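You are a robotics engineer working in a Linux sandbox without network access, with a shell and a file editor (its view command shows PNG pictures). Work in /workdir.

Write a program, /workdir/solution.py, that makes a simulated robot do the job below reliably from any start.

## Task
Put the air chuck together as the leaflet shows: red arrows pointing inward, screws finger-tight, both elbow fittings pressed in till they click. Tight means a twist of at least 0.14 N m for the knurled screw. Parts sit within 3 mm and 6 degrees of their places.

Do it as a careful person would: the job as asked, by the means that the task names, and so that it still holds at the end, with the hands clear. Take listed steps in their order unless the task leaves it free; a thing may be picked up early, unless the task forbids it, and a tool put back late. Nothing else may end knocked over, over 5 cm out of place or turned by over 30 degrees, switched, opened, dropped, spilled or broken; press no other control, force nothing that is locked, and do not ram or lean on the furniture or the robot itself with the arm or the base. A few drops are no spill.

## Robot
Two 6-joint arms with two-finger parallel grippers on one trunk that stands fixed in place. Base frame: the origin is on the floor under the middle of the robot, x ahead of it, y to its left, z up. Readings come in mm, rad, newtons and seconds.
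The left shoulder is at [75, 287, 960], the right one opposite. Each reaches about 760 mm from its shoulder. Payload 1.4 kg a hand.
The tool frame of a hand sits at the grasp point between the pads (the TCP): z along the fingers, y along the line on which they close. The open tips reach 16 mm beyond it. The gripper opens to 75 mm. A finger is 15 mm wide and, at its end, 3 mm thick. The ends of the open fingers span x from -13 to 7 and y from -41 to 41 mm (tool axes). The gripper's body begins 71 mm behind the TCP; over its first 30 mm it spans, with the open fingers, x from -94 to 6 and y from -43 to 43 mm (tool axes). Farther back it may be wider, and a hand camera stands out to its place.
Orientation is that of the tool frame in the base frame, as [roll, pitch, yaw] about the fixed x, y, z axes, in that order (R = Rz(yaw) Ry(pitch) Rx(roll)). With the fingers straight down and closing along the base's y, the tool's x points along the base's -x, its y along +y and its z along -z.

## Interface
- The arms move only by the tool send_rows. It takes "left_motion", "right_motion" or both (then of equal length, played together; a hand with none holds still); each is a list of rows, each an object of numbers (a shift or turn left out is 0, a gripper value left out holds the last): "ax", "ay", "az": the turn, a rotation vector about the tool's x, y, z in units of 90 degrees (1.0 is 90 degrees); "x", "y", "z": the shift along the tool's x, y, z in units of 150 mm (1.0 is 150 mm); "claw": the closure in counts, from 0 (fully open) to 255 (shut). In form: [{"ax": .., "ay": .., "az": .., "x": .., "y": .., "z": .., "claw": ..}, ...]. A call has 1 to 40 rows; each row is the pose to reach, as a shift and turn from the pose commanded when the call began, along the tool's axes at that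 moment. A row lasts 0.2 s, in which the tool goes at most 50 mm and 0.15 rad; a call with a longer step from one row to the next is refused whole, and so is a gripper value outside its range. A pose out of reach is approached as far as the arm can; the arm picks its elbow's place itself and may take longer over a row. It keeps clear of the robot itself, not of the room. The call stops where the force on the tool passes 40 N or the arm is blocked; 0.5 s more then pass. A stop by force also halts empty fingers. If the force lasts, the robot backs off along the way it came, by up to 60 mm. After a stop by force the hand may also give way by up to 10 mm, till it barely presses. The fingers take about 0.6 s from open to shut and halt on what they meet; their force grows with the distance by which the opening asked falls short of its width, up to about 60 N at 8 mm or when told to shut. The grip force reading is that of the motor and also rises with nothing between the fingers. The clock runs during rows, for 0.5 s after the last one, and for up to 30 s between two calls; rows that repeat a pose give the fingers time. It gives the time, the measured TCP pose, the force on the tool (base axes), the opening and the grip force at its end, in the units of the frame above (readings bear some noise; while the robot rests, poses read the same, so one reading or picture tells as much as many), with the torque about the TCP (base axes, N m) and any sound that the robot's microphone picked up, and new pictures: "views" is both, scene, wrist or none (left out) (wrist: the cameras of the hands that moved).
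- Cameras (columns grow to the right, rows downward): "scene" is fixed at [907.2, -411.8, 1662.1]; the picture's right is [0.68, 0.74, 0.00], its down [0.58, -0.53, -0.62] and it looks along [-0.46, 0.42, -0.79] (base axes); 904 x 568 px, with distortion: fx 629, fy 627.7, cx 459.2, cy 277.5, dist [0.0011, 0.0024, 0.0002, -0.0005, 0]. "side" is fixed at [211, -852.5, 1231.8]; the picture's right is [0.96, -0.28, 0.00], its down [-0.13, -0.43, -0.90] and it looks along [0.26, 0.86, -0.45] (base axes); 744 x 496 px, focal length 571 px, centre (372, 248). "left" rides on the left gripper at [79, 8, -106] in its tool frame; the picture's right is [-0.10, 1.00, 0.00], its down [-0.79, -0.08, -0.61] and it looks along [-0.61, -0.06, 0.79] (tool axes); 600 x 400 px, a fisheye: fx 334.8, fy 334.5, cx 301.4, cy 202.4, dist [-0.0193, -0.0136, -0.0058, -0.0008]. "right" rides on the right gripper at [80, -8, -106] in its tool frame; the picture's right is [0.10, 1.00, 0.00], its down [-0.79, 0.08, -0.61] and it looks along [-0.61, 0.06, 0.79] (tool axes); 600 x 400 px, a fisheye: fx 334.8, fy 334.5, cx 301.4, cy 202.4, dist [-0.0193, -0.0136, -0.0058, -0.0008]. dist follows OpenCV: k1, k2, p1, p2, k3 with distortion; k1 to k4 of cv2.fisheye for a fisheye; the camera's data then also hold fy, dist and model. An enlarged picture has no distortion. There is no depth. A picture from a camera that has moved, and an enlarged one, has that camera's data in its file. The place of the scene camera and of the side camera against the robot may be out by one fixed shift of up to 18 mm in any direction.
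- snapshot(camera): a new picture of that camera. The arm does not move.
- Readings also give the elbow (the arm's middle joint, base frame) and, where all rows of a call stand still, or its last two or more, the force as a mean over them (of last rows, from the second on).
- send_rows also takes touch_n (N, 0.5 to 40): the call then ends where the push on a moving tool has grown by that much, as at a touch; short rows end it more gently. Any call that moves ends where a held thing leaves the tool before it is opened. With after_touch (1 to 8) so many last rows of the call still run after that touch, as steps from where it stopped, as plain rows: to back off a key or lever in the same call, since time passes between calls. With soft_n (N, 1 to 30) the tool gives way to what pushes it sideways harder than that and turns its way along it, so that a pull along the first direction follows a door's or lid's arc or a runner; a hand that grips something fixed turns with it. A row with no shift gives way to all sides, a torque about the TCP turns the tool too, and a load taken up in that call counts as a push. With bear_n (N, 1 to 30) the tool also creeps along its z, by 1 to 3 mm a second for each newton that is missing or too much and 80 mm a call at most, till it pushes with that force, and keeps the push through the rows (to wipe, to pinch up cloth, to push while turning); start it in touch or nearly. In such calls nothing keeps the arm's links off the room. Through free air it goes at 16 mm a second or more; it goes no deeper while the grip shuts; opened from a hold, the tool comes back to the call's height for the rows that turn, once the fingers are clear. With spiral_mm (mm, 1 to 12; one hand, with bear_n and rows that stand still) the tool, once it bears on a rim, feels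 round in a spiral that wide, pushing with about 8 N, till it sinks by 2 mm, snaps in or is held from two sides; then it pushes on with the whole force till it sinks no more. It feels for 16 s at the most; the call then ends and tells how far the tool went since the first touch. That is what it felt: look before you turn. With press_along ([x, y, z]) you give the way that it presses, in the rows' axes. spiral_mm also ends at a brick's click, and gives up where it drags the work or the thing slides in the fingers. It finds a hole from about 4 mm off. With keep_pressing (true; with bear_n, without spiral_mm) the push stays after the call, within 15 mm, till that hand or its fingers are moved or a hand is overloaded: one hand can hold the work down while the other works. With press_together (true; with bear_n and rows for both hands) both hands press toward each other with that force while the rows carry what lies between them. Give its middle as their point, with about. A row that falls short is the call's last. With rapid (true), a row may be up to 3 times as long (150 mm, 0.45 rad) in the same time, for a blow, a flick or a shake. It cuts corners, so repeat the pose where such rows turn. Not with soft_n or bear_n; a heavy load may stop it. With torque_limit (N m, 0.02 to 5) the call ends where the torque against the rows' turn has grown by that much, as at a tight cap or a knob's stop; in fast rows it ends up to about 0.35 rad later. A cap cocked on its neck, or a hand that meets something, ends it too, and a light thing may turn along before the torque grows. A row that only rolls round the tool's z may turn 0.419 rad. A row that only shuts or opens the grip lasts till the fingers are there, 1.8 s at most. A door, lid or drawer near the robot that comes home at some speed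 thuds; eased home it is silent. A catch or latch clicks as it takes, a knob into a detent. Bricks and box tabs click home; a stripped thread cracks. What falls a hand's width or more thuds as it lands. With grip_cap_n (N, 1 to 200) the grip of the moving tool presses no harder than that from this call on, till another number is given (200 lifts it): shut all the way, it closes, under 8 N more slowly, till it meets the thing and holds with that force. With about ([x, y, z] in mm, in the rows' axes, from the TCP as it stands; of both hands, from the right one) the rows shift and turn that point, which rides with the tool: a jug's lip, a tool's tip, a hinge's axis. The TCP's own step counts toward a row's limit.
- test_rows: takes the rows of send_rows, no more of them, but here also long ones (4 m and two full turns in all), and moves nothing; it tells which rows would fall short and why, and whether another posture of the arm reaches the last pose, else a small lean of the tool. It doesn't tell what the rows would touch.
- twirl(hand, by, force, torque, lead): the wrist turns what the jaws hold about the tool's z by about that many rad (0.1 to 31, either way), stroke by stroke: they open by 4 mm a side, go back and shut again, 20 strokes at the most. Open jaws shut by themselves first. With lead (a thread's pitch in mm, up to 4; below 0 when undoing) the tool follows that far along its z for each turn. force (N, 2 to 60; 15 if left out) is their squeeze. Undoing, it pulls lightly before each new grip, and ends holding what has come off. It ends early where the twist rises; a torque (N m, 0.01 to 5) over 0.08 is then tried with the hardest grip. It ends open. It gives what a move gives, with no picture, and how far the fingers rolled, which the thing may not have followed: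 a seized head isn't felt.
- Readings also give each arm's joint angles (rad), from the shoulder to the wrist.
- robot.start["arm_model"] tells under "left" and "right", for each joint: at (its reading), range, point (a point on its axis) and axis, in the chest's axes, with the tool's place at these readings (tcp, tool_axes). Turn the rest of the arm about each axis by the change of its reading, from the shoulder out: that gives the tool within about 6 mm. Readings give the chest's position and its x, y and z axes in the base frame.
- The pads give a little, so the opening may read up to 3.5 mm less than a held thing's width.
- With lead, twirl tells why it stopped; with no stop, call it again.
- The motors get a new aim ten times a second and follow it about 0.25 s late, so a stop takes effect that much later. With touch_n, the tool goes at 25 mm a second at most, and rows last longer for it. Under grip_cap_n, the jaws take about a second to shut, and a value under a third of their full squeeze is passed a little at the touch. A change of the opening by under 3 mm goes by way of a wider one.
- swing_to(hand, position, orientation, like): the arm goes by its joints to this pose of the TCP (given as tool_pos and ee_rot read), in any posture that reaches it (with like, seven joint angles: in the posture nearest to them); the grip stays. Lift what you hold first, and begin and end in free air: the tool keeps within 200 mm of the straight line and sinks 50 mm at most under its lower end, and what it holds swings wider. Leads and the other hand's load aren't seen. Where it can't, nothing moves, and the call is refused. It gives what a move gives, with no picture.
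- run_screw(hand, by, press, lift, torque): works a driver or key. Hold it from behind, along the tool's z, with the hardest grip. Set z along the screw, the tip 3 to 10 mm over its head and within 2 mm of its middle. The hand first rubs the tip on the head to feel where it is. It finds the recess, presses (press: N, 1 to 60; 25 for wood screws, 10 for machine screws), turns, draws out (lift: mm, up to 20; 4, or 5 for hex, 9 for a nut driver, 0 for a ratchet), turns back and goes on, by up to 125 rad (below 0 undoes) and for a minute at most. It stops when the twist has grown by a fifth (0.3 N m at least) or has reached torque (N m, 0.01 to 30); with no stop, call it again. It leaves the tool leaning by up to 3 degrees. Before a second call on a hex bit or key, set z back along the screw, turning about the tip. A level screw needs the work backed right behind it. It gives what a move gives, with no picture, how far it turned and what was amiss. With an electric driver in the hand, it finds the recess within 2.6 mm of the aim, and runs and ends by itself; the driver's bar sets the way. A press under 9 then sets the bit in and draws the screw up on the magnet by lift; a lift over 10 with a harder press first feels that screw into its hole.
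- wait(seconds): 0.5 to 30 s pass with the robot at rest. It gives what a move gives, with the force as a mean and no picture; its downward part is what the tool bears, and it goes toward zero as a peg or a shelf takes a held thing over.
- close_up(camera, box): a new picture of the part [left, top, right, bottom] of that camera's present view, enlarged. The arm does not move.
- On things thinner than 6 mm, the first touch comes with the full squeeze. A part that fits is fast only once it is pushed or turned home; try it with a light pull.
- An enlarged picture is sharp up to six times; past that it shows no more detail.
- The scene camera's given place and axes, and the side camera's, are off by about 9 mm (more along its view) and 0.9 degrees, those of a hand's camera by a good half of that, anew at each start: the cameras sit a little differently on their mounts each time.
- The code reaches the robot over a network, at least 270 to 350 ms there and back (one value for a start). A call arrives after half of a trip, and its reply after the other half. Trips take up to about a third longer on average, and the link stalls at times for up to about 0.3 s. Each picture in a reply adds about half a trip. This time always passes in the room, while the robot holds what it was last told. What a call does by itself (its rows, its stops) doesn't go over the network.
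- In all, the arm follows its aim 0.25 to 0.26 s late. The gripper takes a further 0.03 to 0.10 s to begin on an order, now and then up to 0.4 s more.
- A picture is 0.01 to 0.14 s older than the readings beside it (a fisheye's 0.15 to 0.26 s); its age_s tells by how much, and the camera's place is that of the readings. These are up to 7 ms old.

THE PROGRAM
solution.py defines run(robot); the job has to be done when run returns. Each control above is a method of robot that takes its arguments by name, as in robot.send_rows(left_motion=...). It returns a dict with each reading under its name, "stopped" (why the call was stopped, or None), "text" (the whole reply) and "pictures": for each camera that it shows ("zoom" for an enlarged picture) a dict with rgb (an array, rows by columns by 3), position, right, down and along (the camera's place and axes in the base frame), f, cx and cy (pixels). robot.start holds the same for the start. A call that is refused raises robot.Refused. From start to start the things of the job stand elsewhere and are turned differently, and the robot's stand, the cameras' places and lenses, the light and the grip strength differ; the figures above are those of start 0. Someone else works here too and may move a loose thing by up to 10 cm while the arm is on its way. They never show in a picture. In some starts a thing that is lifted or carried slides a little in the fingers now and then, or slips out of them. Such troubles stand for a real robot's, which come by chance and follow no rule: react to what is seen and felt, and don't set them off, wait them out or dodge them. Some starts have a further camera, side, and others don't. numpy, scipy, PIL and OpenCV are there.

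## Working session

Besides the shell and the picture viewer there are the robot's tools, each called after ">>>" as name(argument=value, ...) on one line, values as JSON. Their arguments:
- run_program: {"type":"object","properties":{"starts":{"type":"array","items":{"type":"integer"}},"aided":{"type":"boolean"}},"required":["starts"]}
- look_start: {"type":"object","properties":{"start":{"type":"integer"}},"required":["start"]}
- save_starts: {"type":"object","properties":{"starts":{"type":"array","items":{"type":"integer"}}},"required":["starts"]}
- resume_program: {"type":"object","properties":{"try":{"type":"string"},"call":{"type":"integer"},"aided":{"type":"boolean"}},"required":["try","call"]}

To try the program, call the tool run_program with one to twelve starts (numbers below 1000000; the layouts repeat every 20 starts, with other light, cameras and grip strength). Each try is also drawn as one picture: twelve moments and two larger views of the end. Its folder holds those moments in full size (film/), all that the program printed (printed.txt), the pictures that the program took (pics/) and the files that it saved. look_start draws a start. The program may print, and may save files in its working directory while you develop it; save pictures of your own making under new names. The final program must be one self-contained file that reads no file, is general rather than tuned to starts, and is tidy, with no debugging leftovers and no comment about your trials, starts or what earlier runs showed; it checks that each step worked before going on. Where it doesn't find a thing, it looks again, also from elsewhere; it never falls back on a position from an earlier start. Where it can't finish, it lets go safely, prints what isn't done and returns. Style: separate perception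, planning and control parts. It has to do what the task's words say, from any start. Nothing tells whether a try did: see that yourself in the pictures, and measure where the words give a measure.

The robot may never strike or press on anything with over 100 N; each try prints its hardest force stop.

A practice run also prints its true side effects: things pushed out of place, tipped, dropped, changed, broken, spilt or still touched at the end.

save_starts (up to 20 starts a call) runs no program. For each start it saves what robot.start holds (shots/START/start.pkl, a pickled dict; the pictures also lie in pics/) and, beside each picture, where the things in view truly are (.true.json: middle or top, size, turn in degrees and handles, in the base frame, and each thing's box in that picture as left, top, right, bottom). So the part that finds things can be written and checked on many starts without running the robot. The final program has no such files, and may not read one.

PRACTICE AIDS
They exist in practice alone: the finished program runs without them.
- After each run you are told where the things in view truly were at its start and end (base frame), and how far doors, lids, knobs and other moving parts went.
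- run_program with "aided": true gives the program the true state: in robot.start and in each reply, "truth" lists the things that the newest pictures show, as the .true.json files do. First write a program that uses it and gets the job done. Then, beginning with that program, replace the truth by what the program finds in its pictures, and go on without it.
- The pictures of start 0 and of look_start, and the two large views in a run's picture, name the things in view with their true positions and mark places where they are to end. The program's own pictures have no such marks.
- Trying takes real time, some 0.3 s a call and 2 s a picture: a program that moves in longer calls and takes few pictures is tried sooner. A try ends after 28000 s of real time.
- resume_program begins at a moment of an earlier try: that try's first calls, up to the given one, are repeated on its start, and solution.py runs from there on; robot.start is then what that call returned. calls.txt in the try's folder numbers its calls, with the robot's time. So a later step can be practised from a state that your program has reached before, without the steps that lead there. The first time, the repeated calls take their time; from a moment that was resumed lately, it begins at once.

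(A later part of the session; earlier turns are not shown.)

```bash
cd /workdir && cat src/e_kinds.py src/e_plan.py
```

```text
# ======================================================================================
# The kinds of part: how each is recognised, held and seated
# ======================================================================================

TRAY, RAILS = Body.BENCH + 18, Body.BENCH + 14


class Hold:
    """Where the point tip of the fingers goes on an upright part, their heading, and its width between them.

    short is how far above its seat the part must be let go, because the fingers are in the way. With snug, the part
    is lowered that far short of its seat and then pushed that way against a wall. A hold that is unsure is avoided.
    """

    def __init__(self, point, heading, width, tip=FINGERTIP, short=0.0, snug=(0, 0, 0), unsure=False):
        self.point, self.heading, self.width = np.array(point, float), heading, width
        self.tip, self.short, self.snug, self.unsure = tip, short, np.array(snug, float), unsure

    def spans(self, opening):
        """Whether shut fingers with this opening have the part between them."""
        return abs(opening + 1 - self.width) < 3.5


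class Kind:
    """A kind of part.

    colour shows at the marks. period is the turn (degrees) after which it is the same, 0 if it is round; decoy is a
    turn after which it looks nearly the same. level is the height at which it is laid out. depth is how far it sinks
    into its seat, and of that it takes force or turning for the last proud mm. weight and squeeze are in N. tumbles
    are the turns (degrees about x and y) by which it may come to rest otherwise than upright. foot is the middle of
    what enters the seat.
    """

    def __init__(self, name, shape, colour, marks, holds, level, depth, weight, period=0, decoy=0, proud=0, squeeze=200,
                 tumbles=(), foot=(0, 0, 0)):
        self.name, self.shape, self.colour, self.marks = name, shape, colour, np.array(marks, float)
        self.holds, self.level, self.depth, self.weight = holds, level, depth, weight
        self.period, self.decoy, self.proud, self.squeeze, self.foot = period, decoy, proud, squeeze, foot
        self.points = np.vstack([shape.edges(eye)[0] for eye in 300 * np.array([[1, 1, 1], [-1, -1, -1], [1, -1, 0.1]])])
        turns = [pose(R=rot(np.array([*turn, 0]) * DEG)) for turn in tumbles]
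        self.tumbles = [shifted(T, -apply(T, shape.middle) * [1, 1, 0] - UP * apply(T, self.points)[:, 2].min()) for T in turns]
        self.rests = [np.eye(4)] * (not proud) + self.tumbles

    @property
    def big(self):
        return self.shape.radius > 40

    @property
    def grain(self):
        return 4.0 if self.big else 1.5

    @property
    def plain(self):
        """The share of its edges from which a fit leaves no doubt."""
        return 0.72 if self.big else 0.8

    def likenesses(self):
        """Turns about its axis that leave the part as it is."""
        return [flat(0, 0, 0, yaw) for yaw in np.arange(0, 360, self.period or 10)]

    def misfit(self, T, goal):
        """How far the part's middle (mm) and its turn (degrees) in the pose T are from the pose goal."""
        X, middle = inv(goal) @ T, self.shape.middle
        yaw = wrap(yaw_of(X), self.period) if self.period else 0
        return apply(X, middle) - middle, np.hypot(tilt_of(X), yaw)


SPRING = Kind('spring', Spring(), is_green, [(0, 0, 10)], [Hold((0, 0, 13), 0, 16)], TRAY, 4.8, 0.1, squeeze=25,
              tumbles=[(0, 90)])
PISTON = Kind('piston', Piston(), is_yellow, [(30, 0, 6), (-30, 0, 6)], [Hold((0, 0, 10.5), 0, 46)], Body.BENCH, 29, 3.4)
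SLIDE = Kind('slide', Slide(), is_red, [(-9, 0, 12.5)],
             [Hold((x, 0, 6), h, 16, snug=(2.2, 0, 0)) for x in (-4, -12) for h in (0, 180)]
             + [Hold((0, -2.5 * a, 6.3), 90 * a, 52, FINGER_CORNER, 6.4, (1.2, 0, 0)) for a in (1, -1)],
             TRAY, 12.7, 0.7, period=360, decoy=180, tumbles=[(90, 0), (-90, 0), (180, 0)], foot=(17, 0, 0))
RING = Kind('ring', Ring(), is_red, [(74, 0, 6), (-74, 0, 6), (0, 74, 6), (0, -74, 6)],
            [Hold((-3, 73.5 * a, 1), 0, 5, FINGER_CORNER, 6, (0, 0.3 * a, 0)) for a in (1, -1)], RAILS, 6, 0.2, squeeze=40)
COVER = Kind('cover', Cover(), is_dark, [(25, 25, 10), (-25, -25, 10)],
             [Hold(yawed(h) @ [0, y, 4.5], h, 55) for h in range(-90, 90, 10) for y in (47.5, -47.5)],
             RAILS, 8, 4.3, period=180, decoy=90)
SCREW = Kind('screw', Screw(), is_dark, [(0, 0, 28)], [Hold((0, 0, 22), 0, 20)], TRAY - 12, 17, 0.3, proud=7,
             tumbles=[(0, 90), (0, 180)])
BLOCK = Kind('block', Block(), is_grey, [(0, 0, 22)], [Hold((0, 0, 11), 0, 12), Hold((0, 0, 11), 90, 24)],
             TRAY, 5, 0.4, period=180, tumbles=[(90, 0), (0, 90)])
ELBOW = Kind('elbow', Elbow(), is_white, [(0, 0, 22)],
             [Hold((0, 0, 9), 0, 14)] + [Hold((-5.75, 0, 12), h, 25.5, unsure=True) for h in (90, -90)],
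             TRAY, 11, 0.1, period=360, proud=5, tumbles=[(90, 0), (-90, 0)])
KINDS = [SPRING, SLIDE, RING, PISTON, COVER, SCREW, ELBOW, BLOCK]


class Thing:
    """One part and where it was last seen.

    It is handed if a hand has put it there, astray if it has fallen there, and fast if it can no longer be lifted.
    bumps are solids that fingers have come down on beside it.
    """

    def __init__(self, kind, T, share=0.0):
        self.kind, self.T, self.share = kind, T, share
        self.doubt = np.eye(3) * 9.0
        self.handed = self.astray = self.fast = False
        self.bumps = []

    @property
    def tumbled(self):
        return bool(tilt_of(self.T) > 35)

    @property
    def ground(self):
        """The height of the surface that it rests on, or that it sticks in."""
        if self.kind.proud and not self.tumbled:
            return self.T[2, 3] + (12 if self.kind is SCREW else 0)
        return apply(self.T, self.kind.points)[:, 2].min()

    @property
    def middle(self):
        return apply(self.T, self.kind.shape.middle)

    @property
    def solid(self):
        return self.kind.shape, self.T

    def update(self, fit, eye):
        """Takes in a new sighting, which says little about the distance from its camera."""
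        shape = self.kind.shape
        seen = apply(fit.T, shape.middle)
        error, ray = seen - self.middle, unit(seen - eye)
        doubt = 0.1 * np.eye(3) + np.outer(ray, ray) * (0.3 + shape.rough * norm(seen - eye) / shape.radius) ** 2
        moved = norm(np.cross(error, ray)) > 5 and error @ np.linalg.solve(self.doubt + doubt, error) > 16
        before = self.doubt + np.eye(3) * (100 if moved else 0.4)
        gain = before @ np.linalg.inv(before + doubt)
        self.T, self.doubt, self.share = shifted(fit.T, gain @ error - error), before - gain @ before, fit.share


# ======================================================================================
# Perception: finding loose parts
# ======================================================================================


def spots_in(kind, x0, x1, y0, y1, z):
    """A level grid of rows and columns that is fine enough to find a kind of part on it."""
    xs, ys = np.arange(x0, x1, kind.grain), np.arange(y0, y1, kind.grain)
    return (level_grid(xs, ys) + UP * z).reshape(len(ys), len(xs), 3)


def scan(view, kind, rest, spots, others=(), keep=6, alone=False):
    """Likely poses of a kind that lies like the pose rest, shifted to one of the spots and turned about the upright.

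    With alone, only patches of its colour that are not much larger than itself are tried.
    """
    shape, upright, spots = kind.shape, tilt_of(rest) < 10, spots.reshape(-1, 3)
    step, tile, turn = kind.grain, 48 if alone else 120, 20 if kind.big else 12
    scale = view.scale(spots.mean(0))
    shiny = not upright and kind in (SLIDE, BLOCK)
    gate = (kind.colour(cv2.blur(view.rgb, (3, 3)).astype(np.float32)) | shiny).astype(np.uint8)
    if alone:
        _, labels, stats, _ = cv2.connectedComponentsWithStats(gate)
        gate[(stats[:, 2:4].max(1) > 70 * scale)[labels]] = 0
    gate = cv2.dilate(gate, np.ones((2 * int(scale * step) + 3,) * 2))
    tiles, scored = np.floor(spots[:, :2] / tile) @ [1, 1000], []
    for shifts in (spots[tiles == k] for k in np.unique(tiles)):
        for yaw in np.arange(0, (kind.period if upright else 360) or 1, turn):
            T = flat(0, 0, 0, yaw) @ rest
            uv = view.project(apply(T, kind.marks) + shifts[:, None])
            at = np.clip(uv, 0, view.size - 1).astype(int)
            marked = shifts[(view.contains(uv) & (gate[at[..., 1], at[..., 0]] > 0)).mean(1) >= 0.5]
            if len(marked):
                centre = marked[len(marked) // 2]
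                score = score_places(view, shape, shifted(T, centre), marked - centre, step, others)
                scored += [(score[i], shifted(T, marked[i])) for i in np.argsort(-score)[:40:4] if score[i] > 0.06]
    return distinct(scored, shape.radius, keep, turn=181)


def fit_part(views, kind, T, prior, reach, others):
    """Fits a part's edges; a slide's fit counts for less where its arrow would show but no red does."""
    fit = fit_shape(views, kind.shape, T, prior, reach, others)
    arrow = apply(fit.T, kind.marks + UP * 0.2)
    for view in views if kind is SLIDE else ():
        faces = unit(view.camera[:3, 3] - arrow[0]) @ fit.T[:3, 2] > 0.25
        if faces and in_sight(view, arrow, [*view.blockers, *others])[0]:
            red = is_red(sample(view.rgb, view.project(arrow)[None]).astype(np.float32)).any()
            fit.share += (0.05 if red else -0.3) / len(views)
    return fit


def refine(view, kind, T, others=(), span=3.0, turn=10, height=2.0, lean=0.7):
    """The best fit of a resting thing near the pose T."""
    turns = kind.period or tilt_of(T) > 10
    yaws = np.arange(-turn, turn + 1, 5) if turns else [0]
    starts = search_shape(view, kind.shape, T, span, yaws, 2.0 if kind.big else 1.0, others)
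    if kind.decoy and turn:
        starts += [turned(S, S[:3, 2] * kind.decoy * DEG, apply(S, kind.shape.middle)) for S in starts]
    doubt = [6, 6, height], [lean, lean, 8 if turns else 0.01]
    fits = [fit_part([view], kind, S, prior_about(S, pose(S[:3, 3]), *doubt), 4 if kind.big else 2, others) for S in starts]
    return max(fits, key=lambda fit: fit.share)


def refine_askew(view, kind, fit, others):
    """A better fit, if there is one, of a thing that may lean on something."""
    for lean in (14, 7, 3.5) if fit.share > 0.25 else ():
        middle, fits = apply(fit.T, kind.shape.middle), [fit]
        for heading in range(0, 360, 60):
            S = turned(fit.T, yawed(heading)[0] * lean * DEG, middle)
            S = search_shape(view, kind.shape, S, 6 if kind.big else 2, step=2.0 if kind.big else 1.0, others=others)[0]
            fits.append(fit_part([view], kind, S, prior_about(S, pose(middle), 8, 6), 5 if kind.big else 2.5, others))
        best = max(fits, key=lambda f: f.share)
        fit = best if best.share > fit.share + 0.05 else fit
    return fit


def level_solid(z):
    """A table top at height z, as a solid."""
    return Slab(), pose((0, 0, z))


def prior_about(T, frame, shift, turn):
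    """Information on the pose T, from standard deviations along and about the axes of another frame."""
    X = inv(frame) @ T
    R = X[:3, :3]
    carry = np.block([[R, np.cross(X[:3, 3], R.T).T], [np.zeros((3, 3)), R]])
    return carry.T @ spread(shift, turn) @ carry


# ======================================================================================
# Planning: grips, clearances, view points and paths
# ======================================================================================


ARM_GAP = 24.0


def distances(points, solids, enough=30.0):
    """The distance of each point from (shape, pose) solids, up to enough."""
    least = np.full(len(points), float(enough))
    for shape, T in solids:
        P = apply(inv(T), points)
        near = np.linalg.norm(P - shape.middle, axis=1) < shape.radius + enough
        if near.any():
            least[near] = np.minimum(least[near], shape.distance(*P[near].T))
    return least


def clearance(points, solids, enough=30.0):
    return float(distances(points, solids, enough).min())


def arm_balls(model, q, width):
    """Centres and radii of balls that cover an arm from its elbow to its fingertips."""
    T, P, _ = model.linkage.frames(q + model.values[:6])
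    w = width / 2
    hand = [(0, w, 5), (0, -w, 5), (-15, w, -25), (-15, -w, -25), (-40, 30, -65), (-40, -30, -65), (-44, 0, -100),
            (-44, 0, -145), (85, 0, -112), (35, 0, -118)]
    centres = np.vstack([apply(T, hand), P[4], np.linspace(P[3], P[2], 5)])
    return centres, np.array([14, 14, 28, 28, 48, 48, 62, 50, 32, 25, 50, 50, 45, 45, 45, 50])


def balls_gap(a, b):
    return float(np.min(np.linalg.norm(a[0][:, None] - b[0], axis=2) - a[1][:, None] - b[1]))


def grip_pose(hold, tilt):
    """The tool's pose in the part's frame."""
    R = tool_turn(hold.heading, tilt)
    return pose(hold.point - R @ hold.tip, R)


class Grip:
    """One arm's way to hold a kind of part; T is the tool's pose in the part's frame."""

    def __init__(self, side, model, hold, tilt, hull):
        self.side, self.model, self.hold, self.tilt, self.hull = side, model, hold, tilt, hull
        self.T = grip_pose(hold, tilt)
        self.cost = 0.7 + 0.4 * np.sin(tilt * DEG) ** 2 + hold.unsure

    def resembles(self, other, within=8):
        return self.side == other.side and self.hold is other.hold and abs(self.tilt - other.tilt) <= within


def all_grips(models, kind, tilts):
    hulls = {(side, hold.width): Gripper(hold.width + 3.2).hull(model.mount)
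             for side, model in models.items() for hold in kind.holds}
    return [Grip(side, model, hold, tilt, hulls[side, hold.width])
            for side, model in models.items() for hold in kind.holds for tilt in tilts]


class Place:
    """Where a part lies or is to go, what stands round it, and how high the hand has to rise from there."""

    def __init__(self, kind, T, solids, rise, seat=False):
        self.poses = np.array([T @ turn for turn in kind.likenesses()])
        self.solids, self.rise, self.seat = solids, rise, seat

    def tool(self, grip, T):
        return shifted(T @ grip.T, UP * grip.hold.short * self.seat)

    def gap(self, tool, hull):
        return min(clearance(apply(shifted(tool, UP * z), hull), self.solids, 7) for z in (0, 10, 22))

    def stance(self, grip):
        """The best of the part's like poses for a grip, after how awkward it is."""
        down = self.poses[:, 2, :3] @ grip.T[:3, :3]
        reachable, best = [], (np.inf, None)
        for T in self.poses[(np.abs(down[:, 1]) < 0.45) & (down[:, 2] < -0.5)]:
            tool = self.tool(grip, T)
            room = grip.model.room(tool)
            room = min(room, grip.model.room(shifted(tool, UP * self.rise)) + 0.05) if room > 0.02 else room
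            if room > 0.02:
                across = T[1, 3] * grip.model.linkage.sign < -110
                awkward = 0.1 * abs(tool[0, 1]) + abs(tool[2, 1]) + across
                reachable.append((0.7 - 0.7 * np.tanh(room / 0.3) + awkward, T, tool))
        for strain, T, tool in sorted(reachable, key=lambda r: r[0]):
            if strain < best[0] - 0.02:
                gap = self.gap(tool, grip.hull)
                cost = strain + 2 - 2 * np.tanh(gap / 3)
                if gap > 0.3 and cost < best[0]:
                    best = (cost, T)
        return best


class Stance:
    """The pose in which a grip takes or leaves a part at a place; there each finger opens by spare mm."""

    def __init__(self, place, grip):
        self.T = place.stance(grip)[1]
        spares = np.array([1.6, 2.7, 4, 5.5, 7])
        hulls = [Gripper(grip.hold.width + 2 * spare).hull(grip.model.mount) for spare in spares]
        gaps = np.array([place.gap(place.tool(grip, self.T), hull) for hull in hulls])
        self.spare = spares[gaps >= np.minimum(gaps[0] - 0.3, spares - 1)].max()


class Move:
    """A grip that takes a part from one place to another; last tells whether that is its seat.

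    The hand arrives as if it held the part by the grip as_if. If that is another, the part leans and is left to topple.
    """

    def __init__(self, kind, grip, start, end, as_if):
        self.grip, self.start, self.end, self.last = grip, Stance(start, grip), Stance(end, as_if), end.seat
        leaning = self.end.T @ as_if.T @ inv(grip.T)
        lows = [apply(T, kind.points)[:, 2].min() for T in (self.end.T, leaning)]
        self.arrival = shifted(leaning, UP * (lows[0] - lows[1]))


def plan_route(kind, grips, start, goal, spots, most, topple=0):
    """The first Move of the easiest way from the place start to goal, with up to most stops at spots; or None.

    At a stop, the part may be let go leaning by up to topple degrees.
    """
    own = np.array([grip.cost for grip in grips])
    first, last = (np.array([place.stance(grip)[0] for grip in grips]) for place in (start, goal))
    first += own
    k = np.argmin(first + last)
    best, least = (grips[k], start, goal, grips[k]), first[k] + last[k]
    if least > 2.3 and spots and most and np.isfinite(first.min()):
        useful = np.isfinite(np.minimum(first, last)) | (most > 1)
        table = np.array([[spot.stance(grip)[0] if use else np.inf for grip, use in zip(grips, useful)] for spot in spots])
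        lean = np.array([[abs(a.tilt - b.tilt) / 20 if a.resembles(b, topple) else np.inf for a in grips] for b in grips])
        arrive, onward = np.array([np.min(costs + lean, axis=1) for costs in table]), last
        for _ in range(most):
            via = arrive + np.min(table + own + onward, axis=1, keepdims=True)
            spot, k = np.unravel_index(np.argmin(via + first), via.shape)
            if via[spot, k] + first[k] < least:
                best, least = (grips[k], start, spots[spot], grips[np.argmin(table[spot] + lean[k])]), via[spot, k] + first[k]
            onward = via.min(0)
    say('route cost %.2f' % least)  #DBG
    return Move(kind, *best) if np.isfinite(least) else None


def plan_strokes(models, hold, T, solids):
    """The arm, tilt and the two headings between which a held screw at the pose T is turned farthest."""
    best = (0, None)
    for side, model in models.items():
        hull = Gripper(hold.width + 9).hull(model.mount)
        for tilt in range(16, 53, 4):
            run = []
            for heading in range(130, -131, -5):
                tool = pose(T[:3, 3], yawed(heading)) @ grip_pose(hold, tilt)
                easy = model.room(tool) > 0.06
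                run = run + [heading] if easy and clearance(apply(tool, hull), solids, 3) > 1.5 else []
                if len(run) - tilt / 20 > best[0]:
                    best = (len(run) - tilt / 20, (side, tilt, run[0], run[-1]))
    return best[1]


def look_pose(model, target, distance, heading, elevation, above=15):
    """The tool pose whose camera sees the target that many degrees above the picture's middle."""
    R = tool_turn(heading, 52.3 + above - elevation)
    way = yawed(heading) @ [np.cos(elevation * DEG), 0, -np.sin(elevation * DEG)]
    return pose(target - distance * way - R @ model.mount[:3, 3], R)


def share_shown(eye, shape, T, solids):
    """How much of a part's near side can be seen from the eye."""
    P = shape.edges(apply(inv(T), eye))[0]
    P = apply(T, P[::1 + len(P) // 80])
    own = unhidden(eye, P, [(shape, T)])
    return unhidden(eye, P[own], solids).sum() / max(own.sum(), 1)


def plan_look(model, shape, T, solids, other_arm, other_eye, shunned, ranges):
    """The tool pose from which most of a part shows, if given then across another camera's line of sight."""
    target, best = apply(T, shape.middle), (0, None)
    hull = Gripper(75).hull(model.mount)[::3]
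    for distance in ranges:
        for heading in range(-105, 106, 15):
            for elevation in (23, 33, 43, 53, 63, 73):
                tool = look_pose(model, target, distance, heading, elevation)
                eye = (tool @ model.mount)[:3, 3]
                merit = (260 / distance) ** 0.4 * (1 + elevation / 150)
                if other_eye is not None:
                    merit *= norm(np.cross(unit(eye - target), unit(other_eye - target)))
                if merit < best[0] or model.room(tool) < 0.08 or any(norm(eye - e) < 70 for e in shunned):
                    continue
                balls = arm_balls(model, model.joints(tool), 75)
                if balls_gap(balls, other_arm) > ARM_GAP + 2 and clearance(apply(tool, hull), solids) > 25:
                    merit *= share_shown(eye, shape, T, [*solids, (Gripper(75), tool)])
                    best = max(best, (merit, tool), key=lambda b: b[0])
    return best[1]


def within_limits(q):
    return np.clip(q, JOINT_LOW + 0.01, JOINT_HIGH - 0.01)


def plan_path(model, q0, q1, points, solids):
    """Joint angles from q0 to q1, over an arch that is nowhere higher than it takes to keep points clear."""
    def gap(q):
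        return clearance(apply(model.tool(q), points), solids)

    def at_height(q, z):
        T = model.tool(q)
        return within_limits(model.joints(shifted(T, UP * (z - T[2, 3]))))

    A, B = model.tool(q0), model.tool(q1)
    n = int(max(norm(A[:3, 3] - B[:3, 3]) / 20, np.abs(q1 - q0).max() / 0.1)) + 2
    ends, steps, line = [min(gap(q) - 1, 15) for q in (q0, q1)], np.arange(n), np.linspace(q0, q1, n)
    wanted = np.minimum(np.minimum(ends[0] + 4 * steps, ends[1] + 4 * steps[::-1]), 15)
    heights = np.linspace(A[2, 3], B[2, 3], n)
    for k in steps:
        while heights[k] < min(A[2, 3], B[2, 3]) + 140 and gap(at_height(line[k], heights[k])) < wanted[k]:
            heights[k] += 7
    heights = np.minimum(np.maximum.accumulate(heights), np.maximum.accumulate(heights[::-1])[::-1])
    heights = np.max(heights - 12 * np.maximum(np.abs(steps - steps[:, None]) - 1, 0), axis=1)
    up = [at_height(q0, z) for z in np.arange(A[2, 3], heights[0] - 1, 8)]
    down = [at_height(q1, z) for z in np.arange(B[2, 3], heights[-1] - 1, 8)][::-1]
    return np.array([q0, *up[1:], *map(at_height, line, heights), *down[:-1], q1])
```

```bash
cd /workdir && cat src/f_hand.py
```

```text
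# ======================================================================================
# Control: one arm with its gripper and camera
# ======================================================================================


class Failure(Exception):
    """A step did not work."""


class NotSeen(Failure):
    """A look gave nothing to go by."""


class Hopeless(Failure):
    """A step cannot work, however often it is tried."""


class Stopped(Failure):
    """A move ended before its last row."""


def claw_for(width):
    return float(np.clip(255 * (1 - width / 75), 0, 255))


def read_pose(reply, side):
    return pose(reply[side + '_tool_pos'], Rotation.from_euler('xyz', reply[side + '_ee_rot']).as_matrix())


def camera_pose(picture):
    axes = np.array([picture['right'], picture['down'], picture['along']]).T
    return pose(picture['position'], Rotation.from_matrix(axes).as_matrix())


def row_length(A, B):
    """The step between two poses, as a share of a long row."""
    d = untwist(inv(A) @ B)
    return max(norm(d[:3]) / 44, norm(d[3:]) / 0.135)


class Hand:
    """Sends joint aims as rows. The aims lead the joints by what their friction and the load take."""

    STIFFNESS = np.array([80.0, 80, 80, 10, 10, 10])
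    FRICTION = np.outer([-1, 1], [4.8, 14.5, 7.5, 7.8, 10.2, 6.5]) * 1e-3

    def __init__(self, robot, side):
        self.robot, self.side, self.other = robot, side, None
        picture = robot.start['pictures'][side]
        self.lens = {k: picture[k] for k in ('f', 'fy', 'cx', 'cy', 'dist')}
        self.frame = np.array(picture['rgb'].shape[1::-1])
        self.model = ArmModel(side, inv(read_pose(robot.start, side)) @ camera_pose(picture))
        self.linkage = self.model.linkage
        self.take(robot.start)
        self.aim = self.linkage.inverse(read_pose(robot.start, side))
        self.leads = self.FRICTION.copy()
        self.way = np.zeros(6)
        self.fix = np.eye(4)
        self.load = None
        self.shut = self.adrift = False
        self.heard = ''

    def take(self, reply):
        """Joint angles from the coarse joint readings and the finer pose reading together."""
        q, read = np.delete(reply[self.side + '_joint angles'], 2), read_pose(reply, self.side)
        T = self.linkage.forward(q)
        J, W = self.linkage.jacobian(q, T[:3, 3]), spread(0.08, 0.07)
        error = np.r_[read[:3, 3] - T[:3, 3], rotvec(read @ inv(T))]
        self.reading = {'position': list(reply[self.side + '_tool_pos']), 'orientation': list(reply[self.side + '_ee_rot']),
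                        'like': list(reply[self.side + '_joint angles'])}
        self.q = q + np.linalg.solve(J.T @ W @ J + np.eye(6) / 0.0007 ** 2, J.T @ W @ error)
        self.width = reply[self.side + '_grip_width']

    @property
    def strain(self):
        return self.aim - self.q

    @property
    def T(self):
        """The tool's pose: the arm's model, with the correction from the last sight of the chuck."""
        return self.fix @ self.model.tool(self.q, self.strain)

    @property
    def camera(self):
        return self.T @ self.model.mount

    @property
    def carried(self):
        """The pose of the part in the fingers; load holds it in the tool's frame."""
        return self.T @ self.load.T

    @property
    def foot(self):
        """The carried part's foot, in the tool's frame."""
        return apply(self.load.T, self.load.kind.foot)

    def short_of(self, T):
        """The way from the carried part's foot to where it would be in the pose T."""
        return apply(T, self.load.kind.foot) - apply(self.T, self.foot)

    @property
    def solids(self):
        return [(Gripper(self.width), self.T)] + ([(self.load.kind.shape, self.carried)] if self.load else [])

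    @property
    def balls(self):
        return arm_balls(self.model, self.q, self.width)

    def joints(self, T, strain=None):
        return self.model.joints(inv(self.fix) @ T, self.strain if strain is None else strain)

    def order(self, control, **arguments):
        """Calls a control of the robot and takes in its readings."""
        try:
            reply = control(**arguments)
        except self.robot.Refused as refusal:
            raise Failure(str(refusal)) from None
        self.take(reply)
        self.other.take(reply)
        self.heard += str(reply.get('heard', ''))
        return reply

    def rows(self, aims):
        """The aims with as many between them as it takes to make no row too long."""
        rows = [self.aim]
        for aim in aims:
            for n in range(2, 99):
                steps = np.linspace(rows[-1], aim, n)
                poses = [self.linkage.forward(q) for q in steps]
                if max(map(row_length, poses, poses[1:])) < 1.03:
                    break
            rows += list(steps[1:])
        return rows[1:]

    def play(self, aims, width=None, **options):
        """Runs joint aims, one a row unless a step is too long. Raises Stopped where the arm stops short."""
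        rows = self.rows(aims)
        self.shut = self.shut if width is None else width == 0
        for first in range(0, len(rows), 40):
            base, motion = inv(self.linkage.forward(self.aim)), []
            for q in rows[first:first + 40]:
                step = untwist(base @ self.linkage.forward(q)) / np.repeat([150, np.pi / 2], 3)
                motion.append(dict(zip(('x', 'y', 'z', 'ax', 'ay', 'az'), map(float, step))))
                if width is not None:
                    motion[-1]['claw'] = claw_for(width)
            reply = self.order(self.robot.send_rows, **{self.side + '_motion': motion}, **options)
            self.aim = np.array(q)
            if reply['stopped'] or 'out of reach' in reply['text']:
                self.aim, self.way, self.adrift = self.q.copy(), np.zeros(6), not reply['stopped']
                raise Stopped(reply['stopped'] or f'the {self.side} arm fell short')
        return reply

    def anchor(self):
        """Makes the present pose the commanded one, which a row that fell short has left unknown."""
        self.order(self.robot.swing_to, hand=self.side, **self.reading)
        self.aim, self.adrift = self.q.copy(), False

    def effort(self, q, force, point, torque=(0, 0, 0)):
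        """The lead with which the tool exerts a force (N) at a point of its own frame, and a torque (N m)."""
        J = self.linkage.jacobian(q, apply(self.linkage.forward(q), point))
        return (J[:3].T @ force / 1000 + J[3:].T @ torque) / self.STIFFNESS

    def lead(self, q, way):
        """The lead that bears the load and takes the share way of each joint's friction."""
        lead = self.leads.mean(0) + way * (self.leads[1] - self.leads[0]) / 2
        return lead + self.effort(q, UP * self.load.kind.weight, self.load.middle) if self.load else lead

    def resting_lead(self, q, way):
        return self.lead(q, np.where(way < 0, -1, 1) * [0.65, 0.35, 0.35, 0.35, 0.4, 0.4])

    def learn(self, target, moved):
        """Corrects the leads of the joints that have just moved by what they fell short."""
        for j in np.flatnonzero(moved):
            k = int(self.way[j] > 0)
            change = np.clip(0.6 * (target[j] - self.q[j]), -0.006, 0.006)
            self.leads[k, j] += change
            self.leads[1 - k, j] += change * (0.5 if 0 < j < 4 else -0.5)
        middle, half = self.leads.mean(0), (self.leads[1] - self.leads[0]) / 2
        half = np.clip(half, 0.55 * self.FRICTION[1], 1.45 * self.FRICTION[1])
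        self.leads = np.clip(middle, -0.009, 0.009) + np.outer([-1, 1], half)

    def paced(self, path, pace):
        """The path cut into rows that gather speed and lose it gently."""
        poses = [self.linkage.forward(q) for q in path]
        at = np.r_[0, np.cumsum([row_length(A, B) + 1e-6 for A, B in zip(poses, poses[1:])])]
        marks = [0.0]
        while marks[-1] < at[-1]:
            marks.append(marks[-1] + min(pace, 0.12 + 0.8 * marks[-1], 0.03 + 0.4 * (at[-1] - marks[-1])))
        return np.array([np.interp(marks[1:], at, joint) for joint in np.transpose(path)]).T

    def follow(self, path, width=None, pace=0.85, free=True):
        """Goes along a path of joint angles and comes to rest at its end."""
        last, aims, run = self.q, [], np.zeros(6)
        for q in self.paced([self.q, *path], pace):
            self.way = np.clip(self.way + (q - last) / 0.001, -1, 1)
            run = np.where((q - last) * run < 0, 0, run) + q - last
            aims.append(q + self.lead(q, self.way))
            last = q
        self.play(aims + [aims[-1]] * 2 + [last + self.resting_lead(last, self.way)], width)
        say('   follow', self.side, 'err', (self.q - last) * 1e3, 'way', self.way, 'run', run * 1e3)  #DBG
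        TRACE.append(dict(side=self.side, q=self.q, target=last, aim=aims[-1], way=self.way, run=run, free=free, pace=pace, load=self.load and self.load.kind.name, lead=self.lead(last, self.way) - self.leads.mean(0) - self.way * (self.leads[1] - self.leads[0]) / 2))  #DBG
        if free:
            self.learn(last, np.abs(run) > 0.004)

    def line(self, T, level_first=0.5):
        """Joint angles along a line to the tool pose T, of which the level shift and the turn come first."""
        A, q = self.T, self.joints(T)
        strain = self.resting_lead(q, np.where(np.abs(q - self.q) > 0.004, q - self.q, self.way))
        shift, turn = T[:3, 3] - A[:3, 3], rotvec(T @ inv(A))
        path = []
        for u in np.linspace(0, 1, int(norm(shift) / 4 + norm(turn) / 0.05) + 3)[1:]:
            v = min(u / level_first, 1)
            B = pose(A[:3, 3] + shift * [v, v, u], rot(turn * v) @ A[:3, :3])
            path.append(self.reach(B, self.strain + (strain - self.strain) * v))
        return path

    def reach(self, T, strain):
        """Joint angles that take the fingertips to their place in the pose T; the tool leans out if it is too far."""
        tip = apply(T, FINGERTIP)
        axis = unit(np.cross(tip - self.linkage.points[0], UP))
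        for lean in np.arange(0, 20, 0.25):
            q = self.joints(turned(T, axis * lean * DEG, tip), strain)
            if q[2] > JOINT_LOW[2] + 0.01:
                break
        return within_limits(q)

    def move(self, T, width=None, pace=0.3, free=True):
        self.follow(self.line(T), width, pace, free)

    def poise(self, T, width=None):
        """Moves to the pose T, and again as long as the fingertips are well off their place."""
        for _ in range(5):
            off = apply(self.T, FINGERTIP) - apply(T, FINGERTIP)
            say('  poise', off)  #DBG
            if norm(off[:2]) < 2.5 and -2.2 < off[2] < 3:
                return
            self.move(T, width, pace=0.2)

    def rise(self, height, width=None):
        self.move(shifted(self.T, UP * height), width, free=False)

    def nudge(self, step, free=True):
        """Turns only those joints for which step is not zero."""
        moved, target = step != 0, self.q + step
        self.way = np.where(moved, np.sign(step), self.way)
        ramp = [self.q + step * u + self.lead(target, self.way) for u in (0, 0.5, 1, 1, 1)]
        self.play([np.where(moved, aim, self.aim) for aim in ramp + [target + self.resting_lead(target, self.way)]])
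        say('   nudge', step * 1e3, 'err', (self.q - target) * 1e3)  #DBG
        self.learn(target, moved & free)

    def relax(self):
        """Takes all pressure off, where the tool is."""
        rest = self.q + self.resting_lead(self.q, self.way)
        self.play(list(np.linspace(self.aim, rest, 3 + int(np.abs(rest - self.aim).max() / 0.05))[1:]))

    def press(self, point, force, sway=0.0, shift=np.zeros(3), aside=np.zeros(3)):
        """Pushes a point of the tool down, swaying round with a level force so that it finds its way.

        The aim also moves on by shift, and the force aside is added. Ends still pushing.
        """
        q, aims = self.q, []
        step = self.joints(shifted(self.T, shift)) - self.joints(self.T)
        self.way = np.tanh(step / 0.004)
        self.way[1] = 1
        ramp = int(max(3, norm(shift) / 3, force / 2.5))
        for k in range(1, ramp + (13 if sway else 3)):
            u, level = min(k / ramp, 1), sway * np.clip((k - ramp + 1) / 3, 0, 1) * (k < ramp + 11)
            F = np.array([level * np.cos(k * np.pi / 4), level * np.sin(k * np.pi / 4), -force * u]) + aside * u
            at = q + step * u
            aims.append(at + self.lead(at, self.way) + self.effort(at, F, point, UP * level * 0.06 * (-1) ** (k // 2)))
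        return self.play(aims)

    def wring(self, path, force, pace, **options):
        """Follows a path that turns a fixed thing clockwise, pushing it down; returns the twist read at its end (N m)."""
        last, aims = self.q, []
        for q in self.paced([self.q, *path], pace):
            self.way = np.clip(self.way + (q - last) / 0.001, -1, 1)
            aims.append(q + self.lead(q, self.way) + self.effort(q, -UP * force, FINGERTIP))
            last = q
        return self.play(aims + [aims[-1]] * 2, **options)[self.side + '_torque'][2]

    def set_jaws(self, width, force=200):
        return self.play([self.aim] * 2, width, grip_cap_n=force)

    def picture(self, points, margin=6):
        """An enlarged picture that takes in these points."""
        X = apply(inv(self.camera), points)
        r = np.hypot(X[:, 0], X[:, 1])
        angle = np.minimum(np.arctan2(r, X[:, 2]), 1.2)
        bent = angle * np.polyval([*self.lens['dist'][::-1], 1], angle ** 2) / np.maximum(r, 1e-6)
        uv = X[:, :2] * bent[:, None] * [self.lens['f'], self.lens['fy']] + [self.lens['cx'], self.lens['cy']]
        low, high = np.maximum(uv.min(0) - margin, [90, 0]), np.minimum(uv.max(0) + margin, self.frame - [90, 0])
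        if np.any(high - low < 20):
            raise NotSeen('the place to look at is out of sight')
        try:
            return self.robot.close_up(camera=self.side, box=[int(v) for v in (*low, *high)])['pictures']['zoom']
        except self.robot.Refused as refusal:
            raise NotSeen(str(refusal)) from None
```

```bash
cd /workdir && cat src/g_cell.py
```

```text
# ======================================================================================
# The work cell: both hands, what is known of the bench, and the ways to look and to travel
# ======================================================================================

BODY = Body()


def ring_of_points(centre, radius, heights=(0,)):
    a = np.arange(12) * np.pi / 6
    return np.vstack([centre + np.c_[radius * np.cos(a), radius * np.sin(a), np.full(12, z)] for z in heights])


class Cell:
    def __init__(self, robot):
        self.left, self.right = self.hands = Hand(robot, 'left'), Hand(robot, 'right')
        self.left.other, self.right.other = self.right, self.left
        self.body = flat(560, 0, 804)
        self.loose, self.fitted, self.missing = [], [], []

    def hand(self, side):
        return self.left if side == 'left' else self.right

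    @property
    def models(self):
        return {hand.side: hand.model for hand in self.hands}

    def level(self, z):
        return self.body[2, 3] + z

    def solids(self, but=None):
        """Everything known on the bench."""
        return [(BODY, self.body)] + [thing.solid for thing in self.fitted + self.loose if thing is not but]

    def trays_round(self, shape, T):
        """A solid that stands for the trays, which may be anywhere but close to this part."""
        half = shape.radius + 13
        return Slab(half, half), pose((*apply(T, shape.middle)[:2], self.level(TRAY)))

    def miss(self, thing):
        self.loose.remove(thing)
        self.missing.append(thing)

    # ---- travelling

    def travel(self, hand, T, width=None, first=True):
        """Takes the tool to the pose T over everything on the bench; the other arm makes way if need be."""
        hand.fix = np.eye(4)
        points = Gripper(hand.width if width is None else width).hull(hand.model.mount)[::2]
        if hand.load:
            points = np.vstack([points, apply(hand.load.T, hand.load.kind.shape.edges(np.full(3, 300.0))[0])])
        solids = self.solids() + [level_solid(self.level(TRAY))]
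        path = plan_path(hand.model, hand.q, within_limits(hand.joints(T)), points, solids)
        gaps = [balls_gap(arm_balls(hand.model, q, 75), hand.other.balls) for q in path[::2]]
        if first and not hand.other.load and (min(gaps) < min(gaps[0] - 3, ARM_GAP) or gaps[-1] < ARM_GAP):
            self.park(hand.other, first=False)
        hand.follow(path[1:], width, 0.5 if hand.load else 0.85)

    def park(self, hand, first=True):
        if norm(hand.T[:3, 3] - self.lookout(hand)[:3, 3]) > 25 or hand.width < 70:
            self.travel(hand, self.lookout(hand), 75, first)

    def lookout(self, hand, out=330, aside=300, tilt=12):
        return pose((out, aside * hand.linkage.sign, self.level(156)), tool_turn(0, tilt))

    # ---- looking

    def view(self, hand, points):
        return View(hand.picture(points), hand.camera, hand.solids[:1] + hand.other.solids[:1])

    def register(self, hand, centre, radius, extra=()):
        """A view of the chuck round a point; the chuck's edges in it tell where the camera truly is."""
        view = self.view(hand, ring_of_points(centre, radius, (-0.3 * radius, 0.3 * radius)))
        covers = [thing for thing in self.fitted if thing.kind is COVER]
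        chuck = Group([(BODY, np.eye(4))] + [(COVER.shape, inv(self.body) @ thing.T) for thing in covers])
        others = [thing.solid for thing in self.fitted if thing.kind is not COVER] + list(extra)
        others += hand.solids[1:] + hand.other.solids[1:]
        prior = prior_about(self.body, pose(centre), 2.0, 0.4)
        fit = fit_shape(view, chuck, self.body, prior, 2.5, others)
        if fit.share < 0.68:
            starts = search_shape(view, chuck, self.body, 10, (0,), 1.0, others, level=False)
            fits = [fit_shape(view, chuck, self.body, prior / 4, 4, others, T) for T in starts]
            fit = max([fit, *fits], key=lambda f: f.share)
        correction = self.body @ inv(fit.T)
        say('  register', hand.side, 'share %.2f' % fit.share, fit.count, 'corr', apply(correction, centre) - centre, rotvec(correction) / DEG)  #DBG
        if fit.share > 0.5 and fit.count * fit.share > 28:
            hand.fix = correction @ hand.fix
            view.camera = hand.camera
            view.blockers = hand.solids[:1] + hand.other.solids[:1]
            view.chuck = (chuck, self.body)  #DBG
            return view
        shot('register', view, [(chuck, fit.T)], others)  #DBG
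        raise NotSeen('the chuck is not recognised')

    def watch(self, watcher, shape, T, across=None, shunned=(), ranges=(210, 260, 320)):
        """Puts a hand's camera where it sees a part, if given then across the line of sight from another eye."""
        solids = self.solids() + watcher.other.solids[:1] + [self.trays_round(shape, T)]
        centres, radii = watcher.other.balls
        swept = np.vstack([centres + UP * z for z in (-15, 15, 45)]), np.tile(radii, 3)
        tool = plan_look(watcher.model, shape, T, solids, swept, across, shunned, ranges)
        if tool is None:
            raise NotSeen('there is no place to watch from')
        say(' watch from', tool[:3, 3], heading_of(tool), 180 - tilt_of(tool))  #DBG
        self.travel(watcher, tool, 75)

    def sights(self, hand, thing):
        """Two views of a thing in the chuck: from where the cameras are if they see it, or else from new places."""
        shape, views, eyes = thing.kind.shape, [], []
        for tries, looker in enumerate([hand, hand.other, hand, hand, hand.other, hand]):
            try:
                if tries > 1:
                    self.park(looker.other)
                    self.watch(looker, shape, thing.T, views[0].camera[:3, 3] if views else None, eyes)
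                eye, seen = looker.camera[:3, 3], apply(inv(looker.camera), thing.middle)
                hiding = self.solids(thing) + hand.solids + hand.other.solids
                if tries > 1 or (norm(seen[:2]) < 0.55 * seen[2] < 190 and share_shown(eye, shape, thing.T, hiding) > 0.6):
                    eyes.append(eye)
                    views.append(self.register(looker, thing.middle, max(shape.radius + 14, 65), [thing.solid]))
            except NotSeen:
                continue
            if len(views) == 2:
                break
        if not views:
            raise NotSeen(f'the {thing.kind.name} cannot be looked at')
        return views

    # ---- calibration

    def sight_fingers(self, hand, calibration):
        """Finds where the camera sits on the hand from its own fingers."""
        T, info, mount = np.eye(4), spread(8, 0.5), hand.model.mount
        for width, span in ((75, 8), (25, 0)):
            hand.set_jaws(width)
            corners = [(0, -width / 2 - 22, 20), (0, width / 2 + 22, 20), (7, 0, -30), (16, 0, 32)]
            view = View(hand.picture(apply(hand.T, corners)), mount)
            offsets = {(a * 0.7 - c * 0.6, b, a * 0.6 + c * 0.8) for a in (-span, 0, span) for b in (-span, 0, span)
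                       for c in (-span, 0, span)}
            fit = max((fit_shape(view, Fingertips(width), T, info, 2 + span / 2, start=shifted(T, d)) for d in offsets),
                      key=lambda f: f.share)
            say('tips', hand.side, width, fit.share, untwist(fit.T) * [1, 1, 1, 57, 57, 57])  #DBG
            if fit.share < 0.7:
                return False
            T, info = fit.T, info + fit.info
        calibration.add_seat(hand.side, inv(T) @ mount, info)
        return True

    def sight_body(self, hand, calibration, span):
        """Adds a sighting of the chuck body, which may be span mm off its supposed place."""
        view = self.view(hand, ring_of_points(apply(self.body, (-10, 0, 0)), 85 + span / 2, (0, -35)))
        wide = span > 30
        starts = search_shape(view, BODY, self.body, span, range(-12, 13, 3) if wide else (-2, 0, 2), 4 if wide else 2,
                              keep=5 if wide else 3)
        fit = max((fit_shape(view, BODY, T, spread(15, 4), 8 if wide else 4) for T in starts), key=lambda f: f.share)
        say('body', hand.side, 'share %.2f' % fit.share, fit.count, 'off', untwist(inv(self.body) @ fit.T) * [1, 1, 1, 57, 57, 57])  #DBG
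        if fit.share < 0.68:
            shot('body', view, [(BODY, fit.T)])  #DBG
            return False
        calibration.add(hand.side, hand.q, hand.strain, inv(fit.T) @ view.camera, fit.info)
        self.body = calibration.body
        return True

    def calibrate(self):
        """Finds the chuck body, and from several sides of it the errors of both arms."""
        calibration = Calibration(self.models, self.body[:3, 3])
        for hand in self.hands:
            hand.follow([hand.joints(self.lookout(hand, 380, 300, 0))], 75)
        stations = [(260, -30, 40, 10), (220, -85, 25, 10), (220, 12, 28, 10), (170, -30, 22, 0), (200, -55, 38, 15),
                    (300, -5, 30, 0), (260, -60, 30, 15), (240, -15, 35, 15), (200, -45, 28, 10)]
        for hand in self.hands:
            for aside in (300, 380, 220):
                if self.sight_fingers(hand, calibration):
                    break
                self.travel(hand, self.lookout(hand, 420, aside, 10))
            else:
                raise Failure(f'the {hand.side} camera does not find its fingers')
            sightings = 0
            for distance, heading, elevation, above in stations:
                T = look_pose(hand.model, self.body[:3, 3], distance, heading * hand.linkage.sign, elevation, above)
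                if sightings < 6 and hand.model.room(T) > 0.02:
                    self.travel(hand, T, 75)
                    sightings += self.sight_body(hand, calibration, 18 if sightings else 80)
            if sightings < 4:
                raise Failure('the chuck body is not found')
            self.park(hand)
        say('calibrated', calibration.place, *[h.model.values * np.r_[[1e3] * 18, 1, 1, 1, 1e3, 1e3, 1e3] for h in self.hands], sep='\n')  #DBG


# ======================================================================================
# Finding the loose parts, as they are laid out or wherever they have got to
# ======================================================================================


class Finder:
    STATIONS = [(330, 300, 12), (380, 220, 20), (360, 380, 8)]

    def __init__(self, cell):
        self.cell = cell

    def is_new(self, view, kind, fit):
        """Whether a fit is good, and not that of a thing which is known already."""
        if kind.big:
            return fit.share > 0.45 and fit.count > 40
        known, middle = [thing.solid for thing in self.cell.fitted + self.cell.loose], apply(fit.T, [kind.shape.middle])
        return fit.share > 0.62 and fit.count > 40 and clearance(middle, known) > 1 and in_sight(view, middle, known)[0]

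    def is_possible(self, view, kind, fit):
        """Whether a new find shows edges all round, and does not lie deep in the chuck or the bench."""
        solids = self.cell.solids() + [level_solid(self.cell.level(Body.BENCH - 8))]
        sunk = distances(apply(fit.T, kind.points), solids) < -4
        return self.is_new(view, kind, fit) and fit.least > 0.65 * kind.plain - 0.05 and sunk.mean() < 0.15

    def laid_out(self, view, kind, area):
        """Fits of a kind that stands as it is laid out, within area (x0, x1, y0, y1)."""
        support = [level_solid(self.cell.level(TRAY if kind is SCREW else kind.level) - 1)]
        spots = spots_in(kind, *area, self.cell.level(kind.level))
        poses = scan(view, kind, np.eye(4), spots, support, 3 if kind.big else 8, alone=not kind.big)
        return sorted((refine(view, kind, T, support) for T in poses), key=lambda fit: -fit.share)

    def survey(self, hand, kinds, station=STATIONS[0]):
        """Looks over one half of the bench and notes the parts of these kinds that stand there as laid out."""
        cell, sign = self.cell, hand.linkage.sign
        cell.travel(hand, cell.lookout(hand, *station), 75)
        across = sorted((90 * sign, 540 * sign))
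        view = cell.view(hand, [(x, y, cell.level(TRAY)) for x in (320, 740) for y in across])
        for kind in kinds:
            cell.loose = [t for t in cell.loose if t.kind is not kind or t.T[1, 3] * sign < 0 or t.handed or t.astray]
            for fit in self.laid_out(view, kind, (320, 740 if kind.big else 530, *across)):
                if self.is_new(view, kind, fit) and clearance(apply(fit.T, kind.marks), cell.solids()) > 4:
                    cell.loose.append(Thing(kind, fit.T, fit.share))
        say('survey', *[(t.kind.name, round(t.share, 2), *t.T[:3, 3].round().tolist(), round(float(yaw_of(t.T)))) for t in cell.loose])  #DBG
        shot('survey', view, [t.solid for t in cell.loose])  #DBG

    def resting_spots(self, kind, area):
        """A grid over the area at the height where a part would come to rest: on the chuck, or about on the bench."""
        cell = self.cell
        spots = spots_in(kind, *area, 0)
        chuck = [(BODY, cell.body)] + [thing.solid for thing in cell.fitted if thing.kind in (PISTON, COVER)]
        heights = np.full(spots.shape[:2], cell.level(Body.BENCH + 9))
        for z in map(cell.level, (Body.FLOOR, Body.MANIFOLD, -23, Body.NOTCH, 0, 10)):
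            heights[distances(spots.reshape(-1, 3) + UP * (z - 1), chuck).reshape(heights.shape) < 0] = z
        size = 2 * int((kind.shape.radius if kind.big else 7) / kind.grain) + 3
        heights = cv2.morphologyEx(heights, cv2.MORPH_CLOSE, cv2.getStructuringElement(cv2.MORPH_ELLIPSE, (size, size)))
        return (spots + UP * heights[..., None]).reshape(-1, 3)

    def settle(self, view, kind, T):
        """The best fit of a part that shows in the pose T, but may lie on a higher or a lower surface."""
        sight = apply(T, kind.shape.middle) - view.camera[:3, 3]
        fits = [refine(view, kind, shifted(T, sight / sight[2] * z), self.cell.solids(), 2, 5, 4, 2) for z in (-9, 0, 9)]
        return max(fits, key=lambda fit: fit.share + fit.least)

    def candidates(self, view, kind, area):
        """Fits of a part that may lie anyhow within the area, the best first."""
        cell, spots, fits = self.cell, self.resting_spots(kind, area), []
        spots = spots[distances(spots + UP * 6, [thing.solid for thing in cell.loose]) > 0]

        def best(fits):
            new = [fit for fit in fits if self.is_possible(view, kind, fit)]
            return sorted(new, key=lambda fit: 0.2 * (tilt_of(fit.T) > 10) - fit.share - fit.least)

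        for rest in kind.rests:
            fits += [self.settle(view, kind, T) for T in scan(view, kind, rest, spots, keep=3)]
            if any(fit.share > kind.plain for fit in best(fits)):
                return best(fits)
        fits = sorted((fit for fit in fits if fit.count > 40), key=lambda fit: -fit.share - fit.least)[:3]
        fits += [refine_askew(view, kind, fit, cell.solids()) for fit in fits]
        return best(fits + (self.laid_out(view, kind, area)[:4] if kind.proud else []))

    def confirm(self, hand, kind, fit):
        """Looks at a find from another side; returns the thing if it shows there too."""
        cell, eye = self.cell, hand.camera[:3, 3]
        thing = Thing(kind, fit.T)
        sight = unit(eye - thing.middle)
        thing.doubt, thing.astray = np.eye(3) + 400 * np.outer(sight, sight), True
        cell.watch(hand, kind.shape, thing.T, eye)
        view = cell.view(hand, ring_of_points(thing.middle, kind.shape.radius + 22, (-22, 22)))
        others = cell.solids() + [level_solid(thing.ground - 1)] * (kind is SCREW)
        starts = [shifted(thing.T, sight * d) for d in range(-28, 29, 4)]
        starts = [T for T in starts if apply(T, kind.points)[:, 2].min() > cell.level(Body.BENCH - 6)] or starts
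        fit = max((refine(view, kind, T, others, 2, 0, 4, 4) for T in starts), key=lambda f: f.share + f.least)
        say(' confirm %.2f/%.2f' % (fit.share, fit.least), fit.count, apply(fit.T, kind.shape.middle), fit.T[:3, 2], 'moved', apply(fit.T, kind.shape.middle) - thing.middle)  #DBG
        shot('confirm', view, [(kind.shape, fit.T)], others)  #DBG
        thing.update(fit, view.camera[:3, 3])
        return thing if self.is_possible(view, kind, fit) and fit.share > kind.plain - 0.12 else None

    def seek(self, kind, centre, spans=(70, 120, 120, 170)):
        """Looks for a part round a point, from a new place for each span; returns whether it is found."""
        cell, eyes = self.cell, []
        hand = cell.left if centre[1] > 0 else cell.right
        target = self.resting_spots(BLOCK, (centre[0], centre[0] + 1, centre[1], centre[1] + 1))[0]
        for span in spans:
            try:
                cell.park(hand.other)
                cell.watch(hand, BLOCK.shape, pose(target), None, eyes, (290, 350))
                eyes.append(hand.camera[:3, 3])
                view = cell.view(hand, ring_of_points(target, span + kind.shape.radius))
                fits = self.candidates(view, kind, np.repeat(centre[:2], 2) + [-span, span, -span, span])
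                say('seek', kind.name, centre, span, *['%.2f/%.2f %s %s' % (f.share, f.least, apply(f.T, kind.shape.middle).round(), f.T[:3, 2]) for f in fits[:3]])  #DBG
                shot('seek', view, [(kind.shape, f.T) for f in fits[:3]], cell.solids()); VIEWS[-1].update(kind=kind.name, at=centre, span=span, state=snap_state(cell))  #DBG
                thing = self.confirm(hand, kind, fits[0]) if fits else None
            except NotSeen:
                thing = None
            if thing:
                cell.loose.append(thing)
                return True
            hand = hand.other if abs(centre[1]) < 160 else hand
        return False

    def trace(self, thing):
        """Finds a thing again that is no longer where it was."""
        cell, count = self.cell, len(self.cell.loose)
        if not (thing.handed or thing.astray):
            hand = cell.left if thing.T[1, 3] > 0 else cell.right
            self.survey(hand, [thing.kind])
        if len(cell.loose) <= count:
            self.seek(thing.kind, thing.middle)

    def find(self, kind):
        """The loose parts of a kind; if none is known, the whole bench is searched."""
        cell = self.cell

        def known():
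            return [thing for thing in cell.loose if thing.kind is kind]

        for station in self.STATIONS:
            for hand in cell.hands:
                if not known():
                    self.survey(hand, [kind], station)
        for y in (0, 200, -200, 400, -400):
            for x in (cell.body[0, 3], 380, 700):
                if not known():
                    self.seek(kind, np.array([x, y, 0]), (110,))
        if not known():
            raise Hopeless(f'no loose {kind.name} is found')
        return known()
```

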